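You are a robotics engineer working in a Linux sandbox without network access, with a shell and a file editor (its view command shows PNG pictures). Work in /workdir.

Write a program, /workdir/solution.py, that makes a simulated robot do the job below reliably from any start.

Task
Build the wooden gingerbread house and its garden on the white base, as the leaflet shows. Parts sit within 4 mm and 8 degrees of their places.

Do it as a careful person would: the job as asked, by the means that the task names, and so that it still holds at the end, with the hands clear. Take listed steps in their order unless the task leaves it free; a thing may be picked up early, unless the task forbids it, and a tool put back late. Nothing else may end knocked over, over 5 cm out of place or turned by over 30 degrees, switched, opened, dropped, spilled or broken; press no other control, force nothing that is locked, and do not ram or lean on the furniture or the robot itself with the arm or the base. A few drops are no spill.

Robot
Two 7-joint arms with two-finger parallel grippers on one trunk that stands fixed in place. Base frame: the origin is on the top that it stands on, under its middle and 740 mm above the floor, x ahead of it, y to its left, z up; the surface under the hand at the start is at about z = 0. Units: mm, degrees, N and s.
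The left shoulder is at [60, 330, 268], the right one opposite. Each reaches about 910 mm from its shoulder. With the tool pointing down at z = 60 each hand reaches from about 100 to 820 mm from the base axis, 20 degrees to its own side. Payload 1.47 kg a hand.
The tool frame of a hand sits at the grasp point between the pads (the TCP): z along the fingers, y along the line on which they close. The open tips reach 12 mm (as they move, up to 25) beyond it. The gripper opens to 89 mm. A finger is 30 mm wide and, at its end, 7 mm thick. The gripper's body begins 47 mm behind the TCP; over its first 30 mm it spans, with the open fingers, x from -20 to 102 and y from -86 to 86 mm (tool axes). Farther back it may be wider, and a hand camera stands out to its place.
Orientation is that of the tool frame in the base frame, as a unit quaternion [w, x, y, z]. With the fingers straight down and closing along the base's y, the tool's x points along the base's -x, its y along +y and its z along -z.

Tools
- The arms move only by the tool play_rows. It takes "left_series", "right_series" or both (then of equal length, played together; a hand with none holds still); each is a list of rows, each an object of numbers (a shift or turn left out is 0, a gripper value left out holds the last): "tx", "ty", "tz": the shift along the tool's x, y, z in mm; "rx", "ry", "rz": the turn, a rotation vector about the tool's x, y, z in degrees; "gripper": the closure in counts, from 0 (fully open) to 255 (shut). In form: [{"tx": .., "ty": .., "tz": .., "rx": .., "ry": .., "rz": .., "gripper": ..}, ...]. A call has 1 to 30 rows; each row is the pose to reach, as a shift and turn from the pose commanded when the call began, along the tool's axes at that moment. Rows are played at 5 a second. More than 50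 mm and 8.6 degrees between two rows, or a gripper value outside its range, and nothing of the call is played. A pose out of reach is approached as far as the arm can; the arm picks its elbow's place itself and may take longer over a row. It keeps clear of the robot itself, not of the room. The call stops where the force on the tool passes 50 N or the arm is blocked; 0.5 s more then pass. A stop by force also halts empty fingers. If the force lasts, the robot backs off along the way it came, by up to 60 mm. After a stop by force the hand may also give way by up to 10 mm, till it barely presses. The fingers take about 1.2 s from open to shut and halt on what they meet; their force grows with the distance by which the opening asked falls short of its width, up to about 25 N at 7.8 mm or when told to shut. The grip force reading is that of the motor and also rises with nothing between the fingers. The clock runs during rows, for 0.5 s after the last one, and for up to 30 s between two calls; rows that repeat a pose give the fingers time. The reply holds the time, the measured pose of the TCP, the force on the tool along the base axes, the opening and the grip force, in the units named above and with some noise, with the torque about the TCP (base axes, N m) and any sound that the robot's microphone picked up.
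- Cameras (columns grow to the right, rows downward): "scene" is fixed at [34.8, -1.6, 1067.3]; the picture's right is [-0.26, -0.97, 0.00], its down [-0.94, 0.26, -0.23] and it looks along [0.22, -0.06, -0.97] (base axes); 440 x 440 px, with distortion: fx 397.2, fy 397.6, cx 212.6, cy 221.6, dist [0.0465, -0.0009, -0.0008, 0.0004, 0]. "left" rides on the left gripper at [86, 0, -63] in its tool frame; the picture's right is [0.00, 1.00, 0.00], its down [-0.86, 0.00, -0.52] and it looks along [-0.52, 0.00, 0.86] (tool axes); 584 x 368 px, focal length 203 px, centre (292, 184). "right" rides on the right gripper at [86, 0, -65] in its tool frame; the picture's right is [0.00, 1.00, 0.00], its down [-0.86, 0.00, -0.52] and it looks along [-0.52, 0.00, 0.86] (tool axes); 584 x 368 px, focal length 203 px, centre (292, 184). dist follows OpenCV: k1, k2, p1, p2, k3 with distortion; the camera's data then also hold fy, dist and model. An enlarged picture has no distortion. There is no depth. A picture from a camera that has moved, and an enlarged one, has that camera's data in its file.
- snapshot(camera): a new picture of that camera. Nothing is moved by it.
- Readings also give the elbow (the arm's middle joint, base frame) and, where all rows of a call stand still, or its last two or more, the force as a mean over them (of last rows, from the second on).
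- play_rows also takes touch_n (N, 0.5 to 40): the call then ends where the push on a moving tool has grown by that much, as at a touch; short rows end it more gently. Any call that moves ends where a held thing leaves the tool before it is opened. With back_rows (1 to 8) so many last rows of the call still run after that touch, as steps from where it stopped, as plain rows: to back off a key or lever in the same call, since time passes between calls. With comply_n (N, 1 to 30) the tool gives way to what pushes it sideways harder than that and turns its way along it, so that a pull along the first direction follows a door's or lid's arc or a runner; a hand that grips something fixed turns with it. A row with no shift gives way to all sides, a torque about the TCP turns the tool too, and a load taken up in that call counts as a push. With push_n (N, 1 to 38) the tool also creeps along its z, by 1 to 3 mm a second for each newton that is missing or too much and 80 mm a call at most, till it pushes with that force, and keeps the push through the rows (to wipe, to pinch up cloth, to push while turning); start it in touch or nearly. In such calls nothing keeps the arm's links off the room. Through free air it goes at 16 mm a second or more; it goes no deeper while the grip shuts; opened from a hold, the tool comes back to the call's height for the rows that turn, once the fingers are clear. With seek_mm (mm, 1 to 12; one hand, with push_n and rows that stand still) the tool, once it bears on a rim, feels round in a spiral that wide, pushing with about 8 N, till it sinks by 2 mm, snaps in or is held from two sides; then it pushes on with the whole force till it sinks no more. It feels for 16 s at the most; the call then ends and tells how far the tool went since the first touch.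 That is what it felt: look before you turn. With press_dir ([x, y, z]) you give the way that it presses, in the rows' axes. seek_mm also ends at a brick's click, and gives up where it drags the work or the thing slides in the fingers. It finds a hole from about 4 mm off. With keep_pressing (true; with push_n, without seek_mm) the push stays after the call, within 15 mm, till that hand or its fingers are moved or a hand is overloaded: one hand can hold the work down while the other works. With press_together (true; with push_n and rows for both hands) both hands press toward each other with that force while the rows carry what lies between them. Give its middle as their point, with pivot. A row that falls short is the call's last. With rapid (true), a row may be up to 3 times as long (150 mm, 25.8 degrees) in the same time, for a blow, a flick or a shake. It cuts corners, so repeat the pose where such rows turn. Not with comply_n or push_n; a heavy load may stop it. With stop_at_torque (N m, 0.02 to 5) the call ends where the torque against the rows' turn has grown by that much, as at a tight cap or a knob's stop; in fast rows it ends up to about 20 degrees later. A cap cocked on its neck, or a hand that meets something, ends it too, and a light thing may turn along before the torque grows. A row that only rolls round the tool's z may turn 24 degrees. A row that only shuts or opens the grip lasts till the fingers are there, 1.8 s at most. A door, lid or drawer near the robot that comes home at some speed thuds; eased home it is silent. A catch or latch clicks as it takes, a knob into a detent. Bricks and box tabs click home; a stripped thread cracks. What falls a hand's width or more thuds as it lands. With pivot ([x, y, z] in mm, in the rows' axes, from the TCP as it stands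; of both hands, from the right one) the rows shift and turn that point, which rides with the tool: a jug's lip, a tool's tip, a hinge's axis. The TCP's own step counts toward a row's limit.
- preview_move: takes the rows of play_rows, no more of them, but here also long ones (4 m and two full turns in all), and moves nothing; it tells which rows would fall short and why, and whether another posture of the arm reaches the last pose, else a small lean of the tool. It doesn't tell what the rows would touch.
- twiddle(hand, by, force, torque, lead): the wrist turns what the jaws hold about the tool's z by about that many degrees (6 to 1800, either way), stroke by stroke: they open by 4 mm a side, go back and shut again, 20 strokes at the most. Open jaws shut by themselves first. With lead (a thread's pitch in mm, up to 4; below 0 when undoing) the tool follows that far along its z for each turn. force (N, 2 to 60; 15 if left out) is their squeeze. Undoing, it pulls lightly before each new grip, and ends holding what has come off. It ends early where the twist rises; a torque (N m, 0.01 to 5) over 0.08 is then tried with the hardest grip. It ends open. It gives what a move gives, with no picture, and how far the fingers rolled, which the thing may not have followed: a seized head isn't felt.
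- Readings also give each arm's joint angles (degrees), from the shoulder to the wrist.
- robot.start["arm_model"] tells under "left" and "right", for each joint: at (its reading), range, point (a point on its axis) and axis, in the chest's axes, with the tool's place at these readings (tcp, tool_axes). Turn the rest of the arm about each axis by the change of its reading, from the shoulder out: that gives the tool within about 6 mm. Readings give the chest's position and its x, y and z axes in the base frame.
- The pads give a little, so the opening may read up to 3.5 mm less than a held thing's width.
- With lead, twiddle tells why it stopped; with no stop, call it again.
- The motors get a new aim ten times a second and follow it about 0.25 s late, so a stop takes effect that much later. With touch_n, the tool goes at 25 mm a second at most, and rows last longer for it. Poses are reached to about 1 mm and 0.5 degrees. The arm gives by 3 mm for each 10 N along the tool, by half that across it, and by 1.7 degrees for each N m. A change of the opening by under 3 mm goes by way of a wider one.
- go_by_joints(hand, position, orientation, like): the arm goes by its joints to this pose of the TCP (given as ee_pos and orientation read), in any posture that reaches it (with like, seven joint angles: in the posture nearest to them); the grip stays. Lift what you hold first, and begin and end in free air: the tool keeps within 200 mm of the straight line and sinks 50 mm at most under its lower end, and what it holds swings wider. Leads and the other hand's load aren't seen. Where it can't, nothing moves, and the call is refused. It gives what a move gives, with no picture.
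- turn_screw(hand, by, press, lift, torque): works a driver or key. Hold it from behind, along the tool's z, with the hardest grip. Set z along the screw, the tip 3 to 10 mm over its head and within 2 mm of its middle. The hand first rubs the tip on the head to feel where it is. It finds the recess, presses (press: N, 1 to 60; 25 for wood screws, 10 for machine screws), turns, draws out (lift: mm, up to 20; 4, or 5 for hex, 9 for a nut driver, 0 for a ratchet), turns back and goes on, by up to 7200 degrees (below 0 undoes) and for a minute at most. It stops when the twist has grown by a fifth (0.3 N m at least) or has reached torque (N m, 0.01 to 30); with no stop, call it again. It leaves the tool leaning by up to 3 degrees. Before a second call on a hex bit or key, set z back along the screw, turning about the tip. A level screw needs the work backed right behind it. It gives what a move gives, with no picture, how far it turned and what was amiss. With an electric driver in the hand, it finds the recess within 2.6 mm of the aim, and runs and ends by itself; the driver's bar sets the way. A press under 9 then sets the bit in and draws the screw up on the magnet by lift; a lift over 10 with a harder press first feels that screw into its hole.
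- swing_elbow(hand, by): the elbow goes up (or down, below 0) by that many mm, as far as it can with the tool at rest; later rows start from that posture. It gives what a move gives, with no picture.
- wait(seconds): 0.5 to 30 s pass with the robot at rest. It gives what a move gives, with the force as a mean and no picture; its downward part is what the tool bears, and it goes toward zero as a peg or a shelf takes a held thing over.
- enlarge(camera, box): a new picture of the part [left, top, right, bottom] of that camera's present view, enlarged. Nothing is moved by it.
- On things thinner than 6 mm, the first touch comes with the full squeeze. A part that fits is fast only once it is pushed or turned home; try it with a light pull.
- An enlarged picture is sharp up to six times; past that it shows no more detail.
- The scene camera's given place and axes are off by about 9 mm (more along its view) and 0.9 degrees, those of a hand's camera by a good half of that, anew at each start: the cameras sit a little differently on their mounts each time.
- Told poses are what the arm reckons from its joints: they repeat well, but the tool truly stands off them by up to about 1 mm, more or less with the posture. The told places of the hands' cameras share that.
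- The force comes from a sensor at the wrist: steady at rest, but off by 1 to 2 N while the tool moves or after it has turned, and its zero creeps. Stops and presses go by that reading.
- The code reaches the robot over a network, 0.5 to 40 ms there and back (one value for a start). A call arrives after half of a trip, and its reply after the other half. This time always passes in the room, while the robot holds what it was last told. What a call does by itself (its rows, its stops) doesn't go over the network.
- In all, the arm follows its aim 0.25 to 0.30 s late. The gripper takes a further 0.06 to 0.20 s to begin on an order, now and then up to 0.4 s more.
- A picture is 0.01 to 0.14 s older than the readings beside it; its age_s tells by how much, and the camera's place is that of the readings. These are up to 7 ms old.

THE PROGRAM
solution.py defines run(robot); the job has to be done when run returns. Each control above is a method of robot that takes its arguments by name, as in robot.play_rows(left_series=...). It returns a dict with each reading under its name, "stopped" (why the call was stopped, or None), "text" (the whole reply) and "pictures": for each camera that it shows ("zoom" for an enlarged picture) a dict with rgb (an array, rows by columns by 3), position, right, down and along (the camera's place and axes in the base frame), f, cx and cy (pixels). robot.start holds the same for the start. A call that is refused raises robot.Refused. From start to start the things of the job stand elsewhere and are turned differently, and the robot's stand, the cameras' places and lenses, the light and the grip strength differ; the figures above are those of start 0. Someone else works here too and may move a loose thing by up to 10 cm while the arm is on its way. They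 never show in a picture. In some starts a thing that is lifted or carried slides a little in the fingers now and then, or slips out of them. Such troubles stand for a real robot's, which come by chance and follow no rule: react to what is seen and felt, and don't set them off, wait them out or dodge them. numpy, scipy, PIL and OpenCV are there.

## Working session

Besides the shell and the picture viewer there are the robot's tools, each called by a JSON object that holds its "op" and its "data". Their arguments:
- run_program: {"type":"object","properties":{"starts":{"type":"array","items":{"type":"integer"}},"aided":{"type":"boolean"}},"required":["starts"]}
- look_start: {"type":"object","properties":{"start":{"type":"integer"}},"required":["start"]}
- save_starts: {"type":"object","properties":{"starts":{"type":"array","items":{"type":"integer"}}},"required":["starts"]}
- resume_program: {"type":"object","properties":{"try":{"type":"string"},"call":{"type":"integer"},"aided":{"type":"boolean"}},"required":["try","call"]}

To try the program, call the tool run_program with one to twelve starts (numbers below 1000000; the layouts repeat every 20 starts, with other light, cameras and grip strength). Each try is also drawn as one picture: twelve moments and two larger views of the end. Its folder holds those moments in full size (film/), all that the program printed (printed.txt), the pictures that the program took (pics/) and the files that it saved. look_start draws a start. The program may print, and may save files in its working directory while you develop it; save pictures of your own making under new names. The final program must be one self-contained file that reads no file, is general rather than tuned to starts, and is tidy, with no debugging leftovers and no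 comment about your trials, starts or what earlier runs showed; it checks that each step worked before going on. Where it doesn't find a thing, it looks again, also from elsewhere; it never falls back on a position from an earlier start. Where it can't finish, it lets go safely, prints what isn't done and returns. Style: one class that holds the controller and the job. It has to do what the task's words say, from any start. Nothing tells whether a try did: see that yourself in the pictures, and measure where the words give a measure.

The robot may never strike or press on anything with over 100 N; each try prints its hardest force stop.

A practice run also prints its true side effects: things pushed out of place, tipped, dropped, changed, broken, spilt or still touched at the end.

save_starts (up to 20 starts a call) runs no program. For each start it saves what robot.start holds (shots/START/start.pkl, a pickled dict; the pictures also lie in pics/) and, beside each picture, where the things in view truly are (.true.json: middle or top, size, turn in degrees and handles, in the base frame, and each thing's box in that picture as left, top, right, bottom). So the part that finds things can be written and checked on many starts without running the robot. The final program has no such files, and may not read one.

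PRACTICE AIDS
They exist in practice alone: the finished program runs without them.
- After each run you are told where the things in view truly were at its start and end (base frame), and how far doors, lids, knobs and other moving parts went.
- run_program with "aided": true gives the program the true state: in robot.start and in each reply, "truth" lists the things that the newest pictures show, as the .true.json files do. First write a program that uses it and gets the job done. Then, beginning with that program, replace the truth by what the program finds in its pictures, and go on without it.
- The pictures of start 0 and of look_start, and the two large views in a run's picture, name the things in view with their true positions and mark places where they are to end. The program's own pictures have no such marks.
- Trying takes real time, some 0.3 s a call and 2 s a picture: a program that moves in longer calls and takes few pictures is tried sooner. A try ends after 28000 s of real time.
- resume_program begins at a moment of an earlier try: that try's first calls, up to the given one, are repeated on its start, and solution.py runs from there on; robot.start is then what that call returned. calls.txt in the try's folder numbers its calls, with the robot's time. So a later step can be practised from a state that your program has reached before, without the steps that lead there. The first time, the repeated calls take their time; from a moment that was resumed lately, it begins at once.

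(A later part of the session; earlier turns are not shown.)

```bash
cd /workdir; ls; wc -l src/*; cat tools/build.sh; cat tools/par.sh; cat tools/brief.sh
```

```text
__pycache__
data
pics
runs
shots
solution.py
src
start0
tools
v
    77 src/10_head.py
   240 src/20_shapes.py
   342 src/30_vision.py
   121 src/40_arm.py
    82 src/45_holds.py
   257 src/50_control.py
   206 src/60_find.py
   132 src/70_plan.py
   313 src/80_job.py
     2 src/90_run.py
  1772 total
#!/bin/bash
# build.sh final | dev [state.pkl] [experiment.py]
cd /workdir
if [ "$1" = final ]; then cat src/*.py | grep -v '#dev$' > solution.py
else cat src/*.py tools/hooks.py $3 > solution.py; echo "RESUME='${2:+/workdir/$2}'" >> solution.py; fi
python3 -m py_compile solution.py
#!/bin/bash
# par.sh script  a b c ... : runs on two cores
export OMP_NUM_THREADS=1 OPENBLAS_NUM_THREADS=1; f=$1; shift; A=(); B=(); i=0
for x in "$@"; do if ((i%2)); then B+=($x); else A+=($x); fi; i=$((i+1)); done
python3 $f ${A[@]} >/tmp/o1 2>&1 & python3 $f ${B[@]} >/tmp/o2 2>&1; wait; cat /tmp/o1 /tmp/o2
#!/bin/bash
# brief.sh run-prefix : one line per start
for d in /workdir/runs/$1*; do python3 - $d <<'P'
import sys,re
d=sys.argv[1]; out=[]; cur=None
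for l in open(d+'/log.txt'):
    w=l.split()
    if '=====' in l:
        m=re.search(r'===== (.*) ((?:left|right|-)+) (\d+)',l); cur=[w[0]+':'+m[1][:4]+''.join(x[0].upper() for x in m[2].split('-'))+(m[3] if int(m[3])>200 else ''),0]; out.append(cur)
    elif ' lower ' in l and cur: cur[1]+=1
    elif 'NOTE find' in l:
        x=[float(a) for a in re.findall(r'-?\d+\.\d+',l)]; out.append(['f%.2f(%.0f,%.0f,%.0f|%.1f)'%(max(x[1:3]),*x[3:6],x[8]),None])
    elif re.search('STOP|SOUND|FAIL|Error|end,|NOTE',l) and 'raise' not in l:
        t=re.sub(r"FAIL |the |NOTE ",'',' '.join(w[2:])); out.append(['<'+w[0]+' '+t[:90 if 'Error' in l else 38]+'>',None])
res=[]
for a,n in out:
    a+=('' if n in(None,0,1) else 'x%d'%n)
    if not res or res[-1]!=a: res.append(a)
print(d.split('/')[-1],' '.join(res)[:1800])
P
done
```

```bash
cd /workdir; cat tools/t_plan.py; time tools/par.sh tools/t_plan.py $(seq 0 19) | cut -c1-220
```

```text
exec(open('/workdir/tools/dev.py').read())
for s in map(int,sys.argv[1:]):
    b=puppet(world(s)); out=[]; t0=time.time()
    for k,G in STEPS:
        c=[t for t in b.things if t.kind==k and t.goal is None]
        if not c: out.append(k[:4]+'?'); t=b.add(k,None); t.pose=b.base.pose@G; t.goal=G; continue
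        ok=[(p,t) for t in c for p in [b.plan(t,b.base.pose@G)] if p]
        if not ok: t=c[0]; out.append(k[:6].upper()+' NONE')
        else:
            p,t=min(ok,key=lambda p:p[0].cost)
            if p.cost>150: out.append(k[:4]+' '+tell(p))
            try: rehearse(b,t,p.stations)
            except RuntimeError as e: out.append('<%s %s %s>'%(k,tell(p),e)); b.held=dict.fromkeys(HANDS)
        t.pose=b.base.pose@G; t.goal=G
    print(s,' '.join(out),'legs %d esc %d %.0fs'%(b.legs,getattr(b,'escapes',0),time.time()-t0),flush=True)
0 roof R22/10:175 legs 53 esc 0 26s
2  legs 47 esc 0 26s
4  legs 53 esc 0 29s
6  legs 62 esc 0 42s
8 chim R31/60:259 <chimney R31/60:259 there is no free way for the right arm> legs 58 esc 0 24s
10 door L15/15:192 chim R43/45:230 legs 52 esc 0 36s
12  legs 63 esc 0 38s
14  legs 55 esc 0 23s
16 door R15/15:168 chim R42/45:225 legs 65 esc 0 42s
18  legs 57 esc 0 35s
1 cand R21/60:278 legs 52 esc 0 32s
3  legs 64 esc 0 37s
5  legs 52 esc 0 22s
7 side L30/30:155 chim R44/45:216 legs 52 esc 0 47s
9 door L15/15:193 chim RL29/30:510 legs 59 esc 0 45s
11  legs 58 esc 0 32s
13  legs 62 esc 0 34s
15 side L30/30:168 legs 55 esc 0 37s
17 door L15/15:171 legs 56 esc 0 37s
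19  legs 45 esc 0 33s
real	5m56.667s
user	11m7.467s
sys	0m6.107s
```

```bash
cd /workdir; cat src/10_head.py src/70_plan.py src/80_job.py src/90_run.py
```

```text
"""Builds the wooden gingerbread house and its garden in the order of the leaflet.

Every part has a geometric model that is fitted to the edges in the hand cameras' pictures. A part is found, gripped,
measured again in the fingers, lined up with its place in one and the same picture, eased home by touch and checked.
"""
import functools
import heapq
import itertools
from types import SimpleNamespace

import cv2
import numpy as np
from scipy.optimize import least_squares
from scipy.spatial import ConvexHull, cKDTree
from scipy.spatial.transform import Rotation


# ---------------------------------------------------------------- poses (4 x 4 matrices; mm and degrees)

def shift(x=0.0, y=0.0, z=0.0):
    pose = np.eye(4)
    pose[:3, 3] = x, y, z
    return pose


def spin(rotation_vector):
    pose = np.eye(4)
    pose[:3, :3] = cv2.Rodrigues(np.radians(np.asarray(rotation_vector, float)))[0]
    return pose


def turn(axis, degrees):
    return spin(np.eye(3)["xyz".index(axis)] * degrees)


def inverse(pose):
    back = np.eye(4)
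    back[:3, :3] = pose[:3, :3].T
    back[:3, 3] = -pose[:3, 3] @ pose[:3, :3]
    return back


def carry(pose, points):
    return np.asarray(points, float) @ pose[:3, :3].T + pose[:3, 3]


def rotation_vector(pose):
    return Rotation.from_matrix(pose[:3, :3]).as_rotvec(degrees=True)


def angle_between(a, b):
    return float(np.degrees(np.arccos(np.clip((np.sum(a[:3, :3] * b[:3, :3]) - 1) / 2, -1, 1))))


def length(vectors):
    return np.linalg.norm(vectors, axis=-1)


def unit(vectors):
    vectors = np.asarray(vectors, float)
    return vectors / np.maximum(length(vectors), 1e-9)[..., None]


def nudge(step):
    """The pose for six numbers: a shift and a rotation vector."""
    return shift(*step[:3]) @ spin(step[3:])


def steps(pose):
    return np.r_[pose[:3, 3], rotation_vector(pose)]


def flat(pose):
    """The pose laid flat on the table."""
    return shift(*pose[:2, 3]) @ turn("z", np.degrees(np.arctan2(pose[1, 0], pose[0, 0])))


    # ------------------------------------------------------------ planning

    def station(self, hand, hold, site):
        """The best way to reach a hold on a part at a site, in any of its poses that look the same; or None."""
        options = []
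        for index, twin in enumerate(SYMMETRIES[site.kind]):
            tool, key = site.pose @ twin @ hold.pose, (hand, index, hold.direction)
            if tool[2, 2] > -.35 or site.costs.get(key) == np.inf or gripper_gap(tool, hold.width, site.near) < 1.2:
                continue
            gaps = {opening: min(gripper_gap(tool @ shift(z=-back), opening, site.near) for back in (0, 35))
                    for opening in ([min(hold.width + 7, hold.openings[0])] if site.placing else hold.openings)}
            opening = max(gaps, key=lambda each: round(min(gaps[each], 4)) if gaps[each] > 1.2 else 0)
            if gaps[opening] < 1.2:
                continue
            if site.placing:
                hover = site.pose @ shift(z=WAYS[site.kind] + HOVER) @ twin @ hold.pose
                poses = [shift(z=30) @ hover @ shift(z=-30), tool, tool @ shift(z=-55)]
            else:
                poses = [tool @ shift(z=-STAND_OFF), tool, shift(z=LIFT) @ tool]
            if key not in site.costs:
                site.costs[key] = self.choose_posture(hand, poses, site.tree)[0] + 60 * sum(
                    hand == each and angle_between(tool, pose) < 20 for each, pose in site.tried)
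            cost = (site.costs[key] / 3 + 10 * max(5 - gaps[opening], 0) + max(hold.width + 20 - opening, 0)
                    + 60 * (1 + tool[2, 2]) + hold.cost / 2)
            options.append(SimpleNamespace(cost=cost, hand=hand, hold=hold, pose=site.pose @ twin, poses=poses, opening=opening))
        return min((option for option in options if option.cost < np.inf), key=cost_of, default=None)

    def site(self, part, pose, placing):
        tree = self.obstacles(part)
        if part.kind == "candy post":
            pose = pose @ turn("z", np.degrees(np.arctan2(pose[2, 1], pose[2, 0])))
        return SimpleNamespace(kind=part.kind, pose=pose, placing=placing, tried=part.tried, tree=tree, costs={},
                               near=tree.data[length(tree.data - pose[:3, 3]) < 260])

    def stations(self, site, firm, cant=0):
        """The ways to pick or place a part at a site: all with firm holds, or the best for each direction of the tool."""
        found = []
        for options, hand in itertools.product(holds_of(site.kind, firm, cant), HANDS):
            found += itertools.islice(filter(None, (self.station(hand, hold, site) for hold in options)), None if firm else 1)
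        return found

    def meeting(self, site, giver, given, taken):
        """Where a part can go from one hand's hold to a hold of the other hand; or None."""
        twin = next((twin for twin in SYMMETRIES[site.kind] if leave_room(given, taken, twin)), None)
        if twin is None:
            return None
        taker, one, other = OTHER[giver], given.pose, twin @ taken.pose
        across = unit(one[:3, 2] - other[:3, 2]) * MIRROR[giver][1]
        ahead = unit(np.cross(one[:3, 2] + other[:3, 2] - .01 * one[:3, 0], across))
        level = np.eye(4)
        level[:3, :3] = ahead, across, np.cross(ahead, across)
        for z, pitch, y, x in itertools.product((150, 220, 300), (0, -30, 30, -60), (0, -120, 120), (380, 270)):
            pose = shift(x, y, z) @ turn("y", pitch) @ level @ shift(*-MIDDLES[site.kind])
            if site.tree.query(carry(pose, HULLS[site.kind]))[0].min() < 70:
                continue
            giver_poses, poses = [pose @ one, pose @ one @ shift(z=-110)], [pose @ other @ shift(z=-130), pose @ other]
            (giver_cost, giving), (cost, taking) = (self.choose_posture(*each, site.tree)
                                                    for each in ((giver, giver_poses), (taker, poses)))
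            if (max(giver_cost, cost) < 200 and self.is_clear(giver, giving, site.tree) and self.is_clear(taker, taking, site.tree)
                    and gap_between(arm_at(giver, giving)[1], RADII, arm_at(taker, taking)[1], RADII)[0] > 20):
                return SimpleNamespace(hand=taker, hold=taken, pose=pose @ twin, poses=poses, opening=taken.openings[-1],
                                       giver_poses=giver_poses)
        return None

    def plan(self, part, goal):
        """The easiest way to take a part to a goal, or None. Holds that failed on it come last.

        The stations are the pick, any meetings of the hands, and the placing.
        """
        self.right_limit = min(self.right_limit, part.pose[1, 3] - 70)
        source = self.site(part, unsunk(part, self.obstacles(part).data), placing=False)
        target, direct = self.site(part, goal, placing=True), None
        for options, hand in itertools.product(holds_of(part.kind, True), HANDS):
            for hold in options:
                place = not (direct and hold.cost > direct.cost - 40) and self.station(hand, hold, target)
                pick = place and self.station(hand, hold, source)
                if pick and not (direct and direct.cost < pick.cost + place.cost):
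                    direct = SimpleNamespace(cost=pick.cost + place.cost, part=part, stations=[pick, place])
        if direct and direct.cost < 400:
            return direct
        places = sorted(self.stations(target, firm=True), key=cost_of)
        for cant in (0, 10, -10, 20, -20) if places else ():
            picks = sorted(self.stations(source, False, cant) + ([] if cant else self.stations(source, firm=True)), key=cost_of)
            stations = self.relay(picks, places, target)
            if stations:
                return SimpleNamespace(cost=400 * (len(stations) - 2) + stations[0].cost, part=part, stations=stations)
        return direct

    def relay(self, picks, places, site):
        """One of these picks and one of these placings, with one or two meetings of the hands between them; or None."""
        for pick, place in sorted(itertools.product(picks, places), key=lambda pair: pair[0].cost + pair[1].cost):
            meeting = pick.hand != place.hand and self.meeting(site, pick.hand, pick.hold, place.hold)
            if meeting:
                return [pick, meeting, place]
        for pick, (between, *_) in itertools.product(picks[:8], holds_of(site.kind, False)):
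            there = self.meeting(site, pick.hand, pick.hold, between)
            for place in [place for place in places if there and place.hand == pick.hand][:10]:
                back = self.meeting(site, there.hand, between, place.hold)
                if back:
                    return [pick, there, back, place]
        return None

    def ways_out(self, part):
        """Strokes that would drag a part toward open ground, the best first: a spot on the part, and a shift."""
        tree, middle = self.obstacles(part), middle_of(part)
        shape = moved(SHAPES[part.kind], unsunk(part, tree.data))
        top, above, ways = shape["skin"][shape["outward"][:, 2] > .3], middle + np.outer((10, 25, 60), (0, 0, 1)), []
        for yaw in range(0, 360, 20):
            ways += itertools.takewhile(lambda way: tree.query(shape["edge"] + way + (0, 0, 4))[0].min() > 1.5,
                                        [turn("z", yaw)[:3, 0] * distance for distance in range(10, 71, 5)])
        ways = [way for way in ways if length(way) > 22 and length((middle + way - (340, 0, 0)) / (230, 600, np.inf)) < 1]
        ways.sort(key=lambda way: self.random.normal(0, .2) - np.log(tree.query(above + way)[0].clip(1, 80)).sum())
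        return [(top[length(top - top.mean(0)).argmin()], way) for way in ways[:12]]

    def ways_back(self):
        """Strokes that would pull a base that was moved toward where it first stood."""
        way = self.base.last_place - middle_of(self.base)
        way = unit(way) * min(length(way), 40)
        spots = carry(self.base.pose, [(x, y, 22) for x in (-110, -55, 0, 55, 110) for y in (-85, -30, 20, 85)])
        return [(spot, way) for spot in sorted(spots, key=lambda spot: -unit(spot - middle_of(self.base)) @ way)[:4] if length(way) > 10]

    def fingerings(self, thing, strokes):
        """Ways to make these strokes on a thing with shut fingers: a hand, its pose on the thing, and the shift."""
        site = self.site(thing, thing.pose, placing=False)
        turnings = [turn("z", side) @ turn("y", lean) @ turn("z", yaw) @ DOWN
                    for lean in (0, 20, 35) for side in range(0, 360 if lean else 1, 45) for yaw in range(0, 360, 30)]
        for (spot, way), turning in itertools.product(strokes, turnings):
            tool = shift(*spot) @ turning @ shift(z=-tip_reach(0))
            poses = [tool @ shift(z=-STAND_OFF), tool, shift(*way / 2) @ tool, shift(*way) @ tool]
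            if all(gripper_gap(pose, 0, site.near) > 3 for pose in poses):
                yield from ((hand, tool, way) for hand in handiest(*spot[:2]) if self.choose_posture(hand, poses, site.tree)[0] < 700)

    # ------------------------------------------------------------ measuring

    def refit(self, thing, views, spread, starts=24, pose=None, about=None):
        """Fits a thing anew in these views, from its known pose or a given one."""
        pose = thing.pose if pose is None else pose
        about = pose @ shift(*MIDDLES[thing.kind]) if about is None else about
        fit = fit_shape(SHAPES[thing.kind], pose, views, self.scenery(thing), spread, about, starts)
        SHOW("held" if any(thing is each for each in self.held.values()) else "look", views, thing.kind, fit, (), pose, about)  #dev
        fit.kind = thing.kind
        return fit

    def put(self, part, pose):
        """Takes note of a part's pose, also within the hand that holds it."""
        part.pose = pose
        for hand in HANDS:
            if self.held[hand] is part:
                part.in_hand = inverse(self.tool[hand]) @ pose

    def measure_hold(self, hand, views=()):
        """Measures how the held part sits in the fingers. The more it seems to have moved, the better that has to fit."""
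        part = self.held[hand]
        views, tool = [self.close_view(hand, part, 1.4), *views], self.tool[hand]
        falling, gripped = tool @ shift(z=12) @ turn("y", np.degrees(np.arctan2(-tool[2, 0], -tool[2, 2]))), tool @ part.as_gripped
        fits = [self.refit(part, views, spread, starts, pose, falling) for pose, spread, starts in (
            (gripped, (.5, .5, .4, .4, .6, .4), 24), (gripped, (3, 1, 5, .5, 1, .5), 100), (gripped, (4, .7, 5, .5, 12, .5), 300),
            (shift(*3 * falling[:3, 2]) @ part.pose, (.7, .5, 6, .4, 1.5, .4), 100))]
        best = max(fits, key=lambda fit: fit.score - np.minimum(misfit(part.kind, fit.pose, gripped) * (.015, .035), (.06, .28)).sum())
        if best.score < .2 and best.points > 60:
            raise RuntimeError(f"the {part.kind} has shifted too far in the fingers")
        if best.score > .35:
            self.put(part, best.pose)
        LOG("hold", steps(part.in_hand @ inverse(part.as_gripped)))  #dev
        return views

    def built(self):
        return [self.base] + [thing for thing in self.things if thing.goal is not None]

    def find_site(self, anchors, views):
        """Measures where the base and what is built on it stand, by these of their things."""
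        shape = joined(*[moved(SHAPES[thing.kind], inverse(self.base.pose) @ thing.pose) for thing in anchors])
        about = shift(*np.mean([thing.pose[:3, 3] for thing in anchors], 0) - self.base.pose[:3, 3]) @ self.base.pose
        fit = fit_shape(shape, self.base.pose, views, self.scenery(*anchors), (2.5, 2.5, 1.5, .3, .3, .8), about)
        SHOW("site", views, shape, fit, self.scenery(*anchors), self.base.pose, about)  #dev
        if fit.score < .4:
            self.base_lost = True
            raise RuntimeError("the base isn't where it was")
        change = fit.pose @ inverse(self.base.pose)
        for thing in self.built():
            thing.pose = change @ thing.pose

    def check(self, part, views):
        """Makes sure that a part sits at its goal: in these views, or if they leave doubt, from two sides, or by a search."""
        for spread, starts in (((1, 1, 4, 2, 2, 2), 40), ((4, 4, 6, 6, 6, 6), 150)):
            views = views or self.look_round(part, self.base)
            self.find_site([thing for thing in self.built() if thing is not part], views)
            fit, views = self.refit(part, views, spread, starts), None
            LOG("placed", part.kind, steps(inverse(part.pose) @ fit.pose))  #dev
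            if fit.score > SURE and (misfit(part.kind, fit.pose, part.pose) < (3, 5)).all():
                return
            LOG("NOTE doubt", part.kind, fit.score, misfit(part.kind, fit.pose, part.pose))  #dev
        pose, goal, part.goal = part.pose, part.goal, None
        self.lose(part)
        self.find(part)
        if (misfit(part.kind, part.pose, pose) > TOLERANCE).any():
            raise RuntimeError(f"the {part.kind} doesn't sit right")
        part.pose, part.goal = pose, goal

    # ------------------------------------------------------------ picking

    def sight(self, part, station):
        """Brings the open hand close to its hold, and measures the part on the way, from two sides if there is room."""
        hand, tree, views = station.hand, self.obstacles(), []
        self.grip(hand, station.opening + 30)
        self.put(part, nearest_twin(part.kind, part.pose, station.pose))
        posture = self.choose_posture(hand, station.poses, self.obstacles(part))[1]
        for rolled in sorted((posture + np.eye(7)[6] * roll for roll in (-75, 75)), key=lambda each: length(each - self.posture(hand))):
            if abs(rolled[6]) < 170 and self.way_is_free(hand, posture, rolled, tree):
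                self.travel(hand, rolled)
                views.append(self.close_view(hand, part, 1.3))
                break
        self.travel(hand, posture)
        for spread, starts in (((5, 5, 4, 3, 3, 3), 100), ((1, 1, 1, 1, 1, 1), 24)):
            views.append(self.close_view(hand, part))
            fit = self.refit(part, views, spread, starts)
            if min(fit.score, fit.latest + .1) < part.least_score:
                if not self.held[OTHER[hand]]:
                    self.lose(part)
                raise RuntimeError(f"the {part.kind} isn't where it was")
            self.put(part, fit.pose)
            self.move(hand, part.pose @ station.hold.pose @ shift(z=-38))

    def pick(self, part, station):
        """Takes a part between the fingers, from where it lies or from the other hand."""
        hand = station.hand
        self.sight(part, station)
        tool, points = part.pose @ station.hold.pose, self.obstacles(part).data
        if gripper_gap(unsunk(part, points) @ station.hold.pose, station.opening, points) < -1:
            raise RuntimeError(f"there is less room round the {part.kind} than it seemed")
        self.grip(hand, station.opening)
        if self.move(hand, tool @ shift(z=-32), tool, pace=3, touch_n=5):
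            raise RuntimeError(f"the hand met something on its way to the {part.kind}")
        self.grip(hand, 0)
        self.rest()
        LOG("grasp", steps(inverse(self.aim[hand]) @ self.tool[hand]), STATE(self, hand))  #dev
        if abs(self.opening(hand) - station.hold.width) > 3.6:
            self.grip(hand, station.opening)
            raise RuntimeError(f"the fingers didn't get hold of the {part.kind}")
        part.in_hand = part.as_gripped = inverse(self.tool[hand]) @ part.pose
        self.held = {hand: part, OTHER[hand]: None}

    def lift(self, hand, goal):
        """Lifts a part just gripped: along its own axis out of a slot or a bad seat at its goal, else straight up."""
        part = self.held[hand]
        seated = (misfit(part.kind, part.pose, goal) < (WAYS[part.kind] + 5, 15)).all()
        way = goal[:3, 2] if seated else part.pose[:3, 2] if part.pose[2, 2] > .97 else np.array([0, 0, 1])
        for distance, pace in ((16, 4), (max(LIFT, seated * WAYS[part.kind] + 20) - 16, 15)):
            if self.move(hand, shift(*way * distance) @ self.aim[hand], pace=pace):
                raise RuntimeError(f"the {part.kind} is stuck")
        self.measure_hold(hand)

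    def hand_over(self, part, giving, meeting):
        self.go(giving.hand, *meeting.giver_poses)
        self.measure_hold(giving.hand)
        self.pick(part, meeting)
        self.grip(giving.hand, giving.hold.openings[-1])
        self.move(giving.hand, self.aim[giving.hand] @ shift(z=-110), pace=12)
        self.measure_hold(meeting.hand)

    def drag(self, thing, strokes, force):
        """Drags a thing by the first of these strokes that can be made, pressing on it with shut fingers."""
        for hand, tool, way in itertools.islice(self.fingerings(thing, strokes), 1):
            self.grip(hand, 0)
            self.go(hand, tool @ shift(z=-STAND_OFF), tool, shift(*way) @ tool)
            self.move(hand, tool @ shift(z=-25), pace=10)
            self.move(hand, tool @ shift(z=5), pace=2, touch_n=2.5)
            LOG("NOTE drag", way, steps(inverse(tool) @ self.tool[hand])[:3], STATE(self, hand))  #dev
            self.move(hand, *[self.aim[hand]] * 5, shift(*way) @ self.aim[hand], pace=4, push_n=force, press_dir=(-tool[2, :3]).tolist())
            LOG("dragged", self.tool[hand][:3, 3] - tool[:3, 3], STATE(self, hand))  #dev
            self.move(hand, self.aim[hand] @ shift(z=-STAND_OFF), pace=10)

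    # ------------------------------------------------------------ placing

    def lower(self, hand, goal):
        """Lowers the held part toward its goal for as long as it sinks. Returns where it stops, seen from the goal."""
        part = self.held[hand]
        way, place = WAYS[part.kind], (inverse(goal) @ part.pose)[:3, 3]
        while True:
            heights = [place[2]]
            while heights[-1] > -8:
                heights.append(heights[-1] - (3 if 6 < heights[-1] < way - 5 else 1))
            self.play(hand, [shift(*goal[:3, 2] * (height - place[2])) @ self.aim[hand] for height in heights[1:]], touch_n=5.5)
            place = (inverse(goal) @ part.pose)[:3, 3]
            LOG("lower", steps(inverse(goal) @ part.pose), STATE(self, hand))  #dev
            if not 1.5 < place[2] < min(heights[0] - 1, way - 1):
                return place

    def looks_home(self, hand, goal):
        """Whether a part that sinks no further is home all the same, because it sits lower in the fingers than thought."""
        part = self.held[hand]
        views = [self.close_view(hand, part, 1.3)]
        home, short = (self.refit(part, views, (.4, .4, 1, .6, .6, .6), pose=pose) for pose in (goal, part.pose))
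        return home.score > max(short.score - .02, .35) and misfit(part.kind, home.pose, goal)[0] < 1.5

    def seat(self, hand, goal, stride, pecks):
        """Feels for the part's seat round about a goal. Returns whether the part is home."""
        part = self.held[hand]
        way, deepest, tried = WAYS[part.kind], np.array([0, 0, np.inf]), []
        for _ in range(pecks):
            spots = [spot for spot in deepest[:2] + stride * PECKS if all(length(spot - each) > .6 * stride for each in tried)]
            if not spots:
                break
            tried.append(spots[0])
            self.move(hand, goal @ shift(*spots[0], way + 4) @ inverse(part.in_hand), pace=4)
            place = self.lower(hand, goal)
            if abs(place[2]) < 2.2 or place[2] < min(way - 2, 14) and self.looks_home(hand, goal):
                return True
            deepest = place if place[2] < deepest[2] - .7 else deepest
            self.move(hand, shift(*goal[:3, 2] * max(way + 3 - place[2], 3)) @ self.tool[hand], pace=4)
            if place[2] > way + 2.5:
                break
        return False

    def line_up(self, hand):
        """Measures the held part and its site in the same pictures. Returns how far the seat is off its place on the base."""
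        part = self.held[hand]
        self.rest()
        foot, eye = carry(part.pose, HULLS[part.kind][HULLS[part.kind][:, 2] < 2]), (self.tool[hand] @ self.mount[hand])[:3, 3]
        close = self.picture(hand, foot[length(foot - eye).argmin()] - HOVER / 2 * part.pose[:3, 2] + 14 * CORNERS)
        views = self.measure_hold(hand, [close]) + [self.close_view(hand, self.base, 1)]
        self.find_site([self.base] if WAYS[part.kind] == 12 else self.built(), views)
        if part.kind != "chimney":
            return np.zeros(3)
        ridge = next(thing for thing in self.built() if thing.kind == "ridge")
        return middle_of(self.refit(ridge, views, (1, 1.2, .7, .3, .3, .5))) - middle_of(ridge)

    def place(self, part, station, goal):
        hand = station.hand
        self.go(hand, *station.poses)
        twin = inverse(self.base.pose) @ nearest_twin(part.kind, self.base.pose @ goal, station.pose)
        for stride, pecks in ((1.3, 5), (1.3, 11), (2, 11), (1.6, 11)):
            self.move(hand, self.base.pose @ twin @ shift(z=WAYS[part.kind] + HOVER) @ inverse(part.in_hand), pace=15)
            offset = self.line_up(hand)
            SAVE(self, "hover")  #dev
            if self.seat(hand, shift(*offset) @ self.base.pose @ twin, stride, pecks):
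                break
        else:
            self.move(hand, station.poses[0])
            raise RuntimeError(f"the {part.kind} doesn't go in")
        lengthwise = self.base.pose[:3, 1]
        if abs(offset @ lengthwise) > 1:  # the chimney slides the ridge to the middle of the roof
            self.move(hand, shift(*-lengthwise * (offset @ lengthwise)) @ self.aim[hand], pace=.7)
        part.pose, part.goal, self.held[hand] = self.base.pose @ twin, goal, None
        self.grip(hand, station.opening)
        self.move(hand, self.aim[hand] @ shift(z=-55), pace=10)
        self.grip(hand, 60)
        self.check(part, [self.close_view(hand, self.base, 1), self.close_view(hand, part)])

    def set_down(self, hand):
        """Puts the held part on a free spot of the table, or failing that on whatever is below it."""
        part, width = self.held[hand], self.opening(hand)
        hold = SimpleNamespace(cost=0, pose=inverse(part.in_hand), width=width, openings=[min(width + 9, 89)], direction=None)
        spots = np.mgrid[160:440:40, self.right_limit + 150:self.left_limit - 100:40, 0:1].reshape(3, -1).T
        room = np.minimum(self.obstacles(part).query(spots + (0, 0, 10))[0], length(HULLS[part.kind] - MIDDLES[part.kind]).max() + 25)
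        poses = itertools.product(spots[np.argsort(length(spots - part.pose[:3, 3]) / 50 - room)[:8]],
                                  [resting(part.kind, 0), RESTS[part.kind][-1]], range(0, 360, 45))
        stations = (self.station(hand, hold, self.site(part, shift(*spot) @ turn("z", yaw) @ rest, placing=False))
                    for spot, rest, yaw in poses)
        station = next(filter(None, stations), None)
        if station:
            self.go(hand, *station.poses[::-1])
        drop = carry(part.pose, HULLS[part.kind])[:, 2].min() + 6
        self.move(hand, shift(z=-drop) @ self.aim[hand], pace=3, touch_n=3)
        self.held[hand] = None
        self.grip(hand, hold.openings[0])

    def free_hands(self):
        """Lets go of what is held, and backs the hands away from what they are near."""
        for hand in sorted(HANDS, key=lambda each: bool(self.held[each])):
            if self.held[hand]:
                self.set_down(hand)
            if not self.is_clear(hand, self.posture(hand), self.obstacles()):
                self.move(hand, self.aim[hand] @ shift(z=-130 if self.held[OTHER[hand]] else -STAND_OFF), pace=10)

    # ------------------------------------------------------------ the job

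    def steps_left(self):
        return [(kind, goal) for kind, goal in STEPS if not any(np.array_equal(thing.goal, goal) for thing in self.things)]

    def do_step(self, kind, goal):
        SAVE(self, "step")  #dev
        parts = [thing for thing in self.things if thing.kind == kind and thing.goal is None]
        for part in parts:
            if part.pose is None:
                self.find(part)
        plans = filter(None, (self.plan(part, self.base.pose @ goal) for part in parts))
        plan = min(plans, key=lambda each: (each.part.last_place is None, each.cost), default=None)  # a fallen part may lie on its twin
        if not plan and not self.stations(self.site(parts[0], self.base.pose @ goal, placing=True), firm=True):
            self.base_lost = True
            self.drag(self.base, self.ways_back(), 18)
            raise RuntimeError(f"the place of the {kind} can't be reached")
        if not plan:
            part = min(parts, key=lambda each: each.last_place is None)
            self.drag(part, self.ways_out(part), 4)
            self.lose(part)
            raise RuntimeError(f"the {kind} can't be taken as it lies")
        part, (*takings, placing) = plan.part, plan.stations
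        LOG("=====", kind, "-".join(each.hand for each in takings), plan.cost, steps(takings[0].hold.pose))  #dev
        part.tried += [(each.hand, each.poses[1]) for each in (takings[0], placing)]
        self.pick(part, takings[0])
        self.lift(takings[0].hand, self.base.pose @ goal)
        for giving, meeting in zip(takings, takings[1:]):
            self.hand_over(part, giving, meeting)
        self.place(part, placing, goal)

    def inspect(self):
        """Checks once more the parts that the later steps may have disturbed."""
        views = self.look_round(self.base)
        for part in self.built():
            if part.kind in ("roof panel", "ridge", "chimney", "tree top", "candy post", "figure"):
                self.check(part, views)

    def build(self):
        """Works through the steps. After a failure it goes on from whatever state things are in, a few times for each step."""
        failures = []
        while not failures or failures.count(failures[-1]) < ATTEMPTS:
            try:
                if self.base_lost:
                    self.find_base()
                self.free_hands()
                if not self.surveyed:
                    self.survey()
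                for kind, goal in self.steps_left():
                    self.do_step(kind, goal)
                self.inspect()
                break
            except (RuntimeError, self.robot.Refused) as trouble:
                LOG("FAIL", trouble); SAVE(self, "fail")  #dev
                print(f"Trouble: {trouble}")
                failures.append(len(self.steps_left()))
        self.retire()
        left = [kind for kind, _ in self.steps_left()]
        print("Not done: " + ", ".join(left) if left else "The house and its garden are built.")

    def retire(self):
        """Ends with both hands empty and well above the table."""
        try:
            self.free_hands()
            for hand in HANDS:
                self.look_down(hand, 340, -280 * MIRROR[hand][1], 330)
        except (RuntimeError, self.robot.Refused) as trouble:
            print(f"The hands couldn't be withdrawn: {trouble}")


def run(robot):
    GingerbreadBuilder(robot).build()
```

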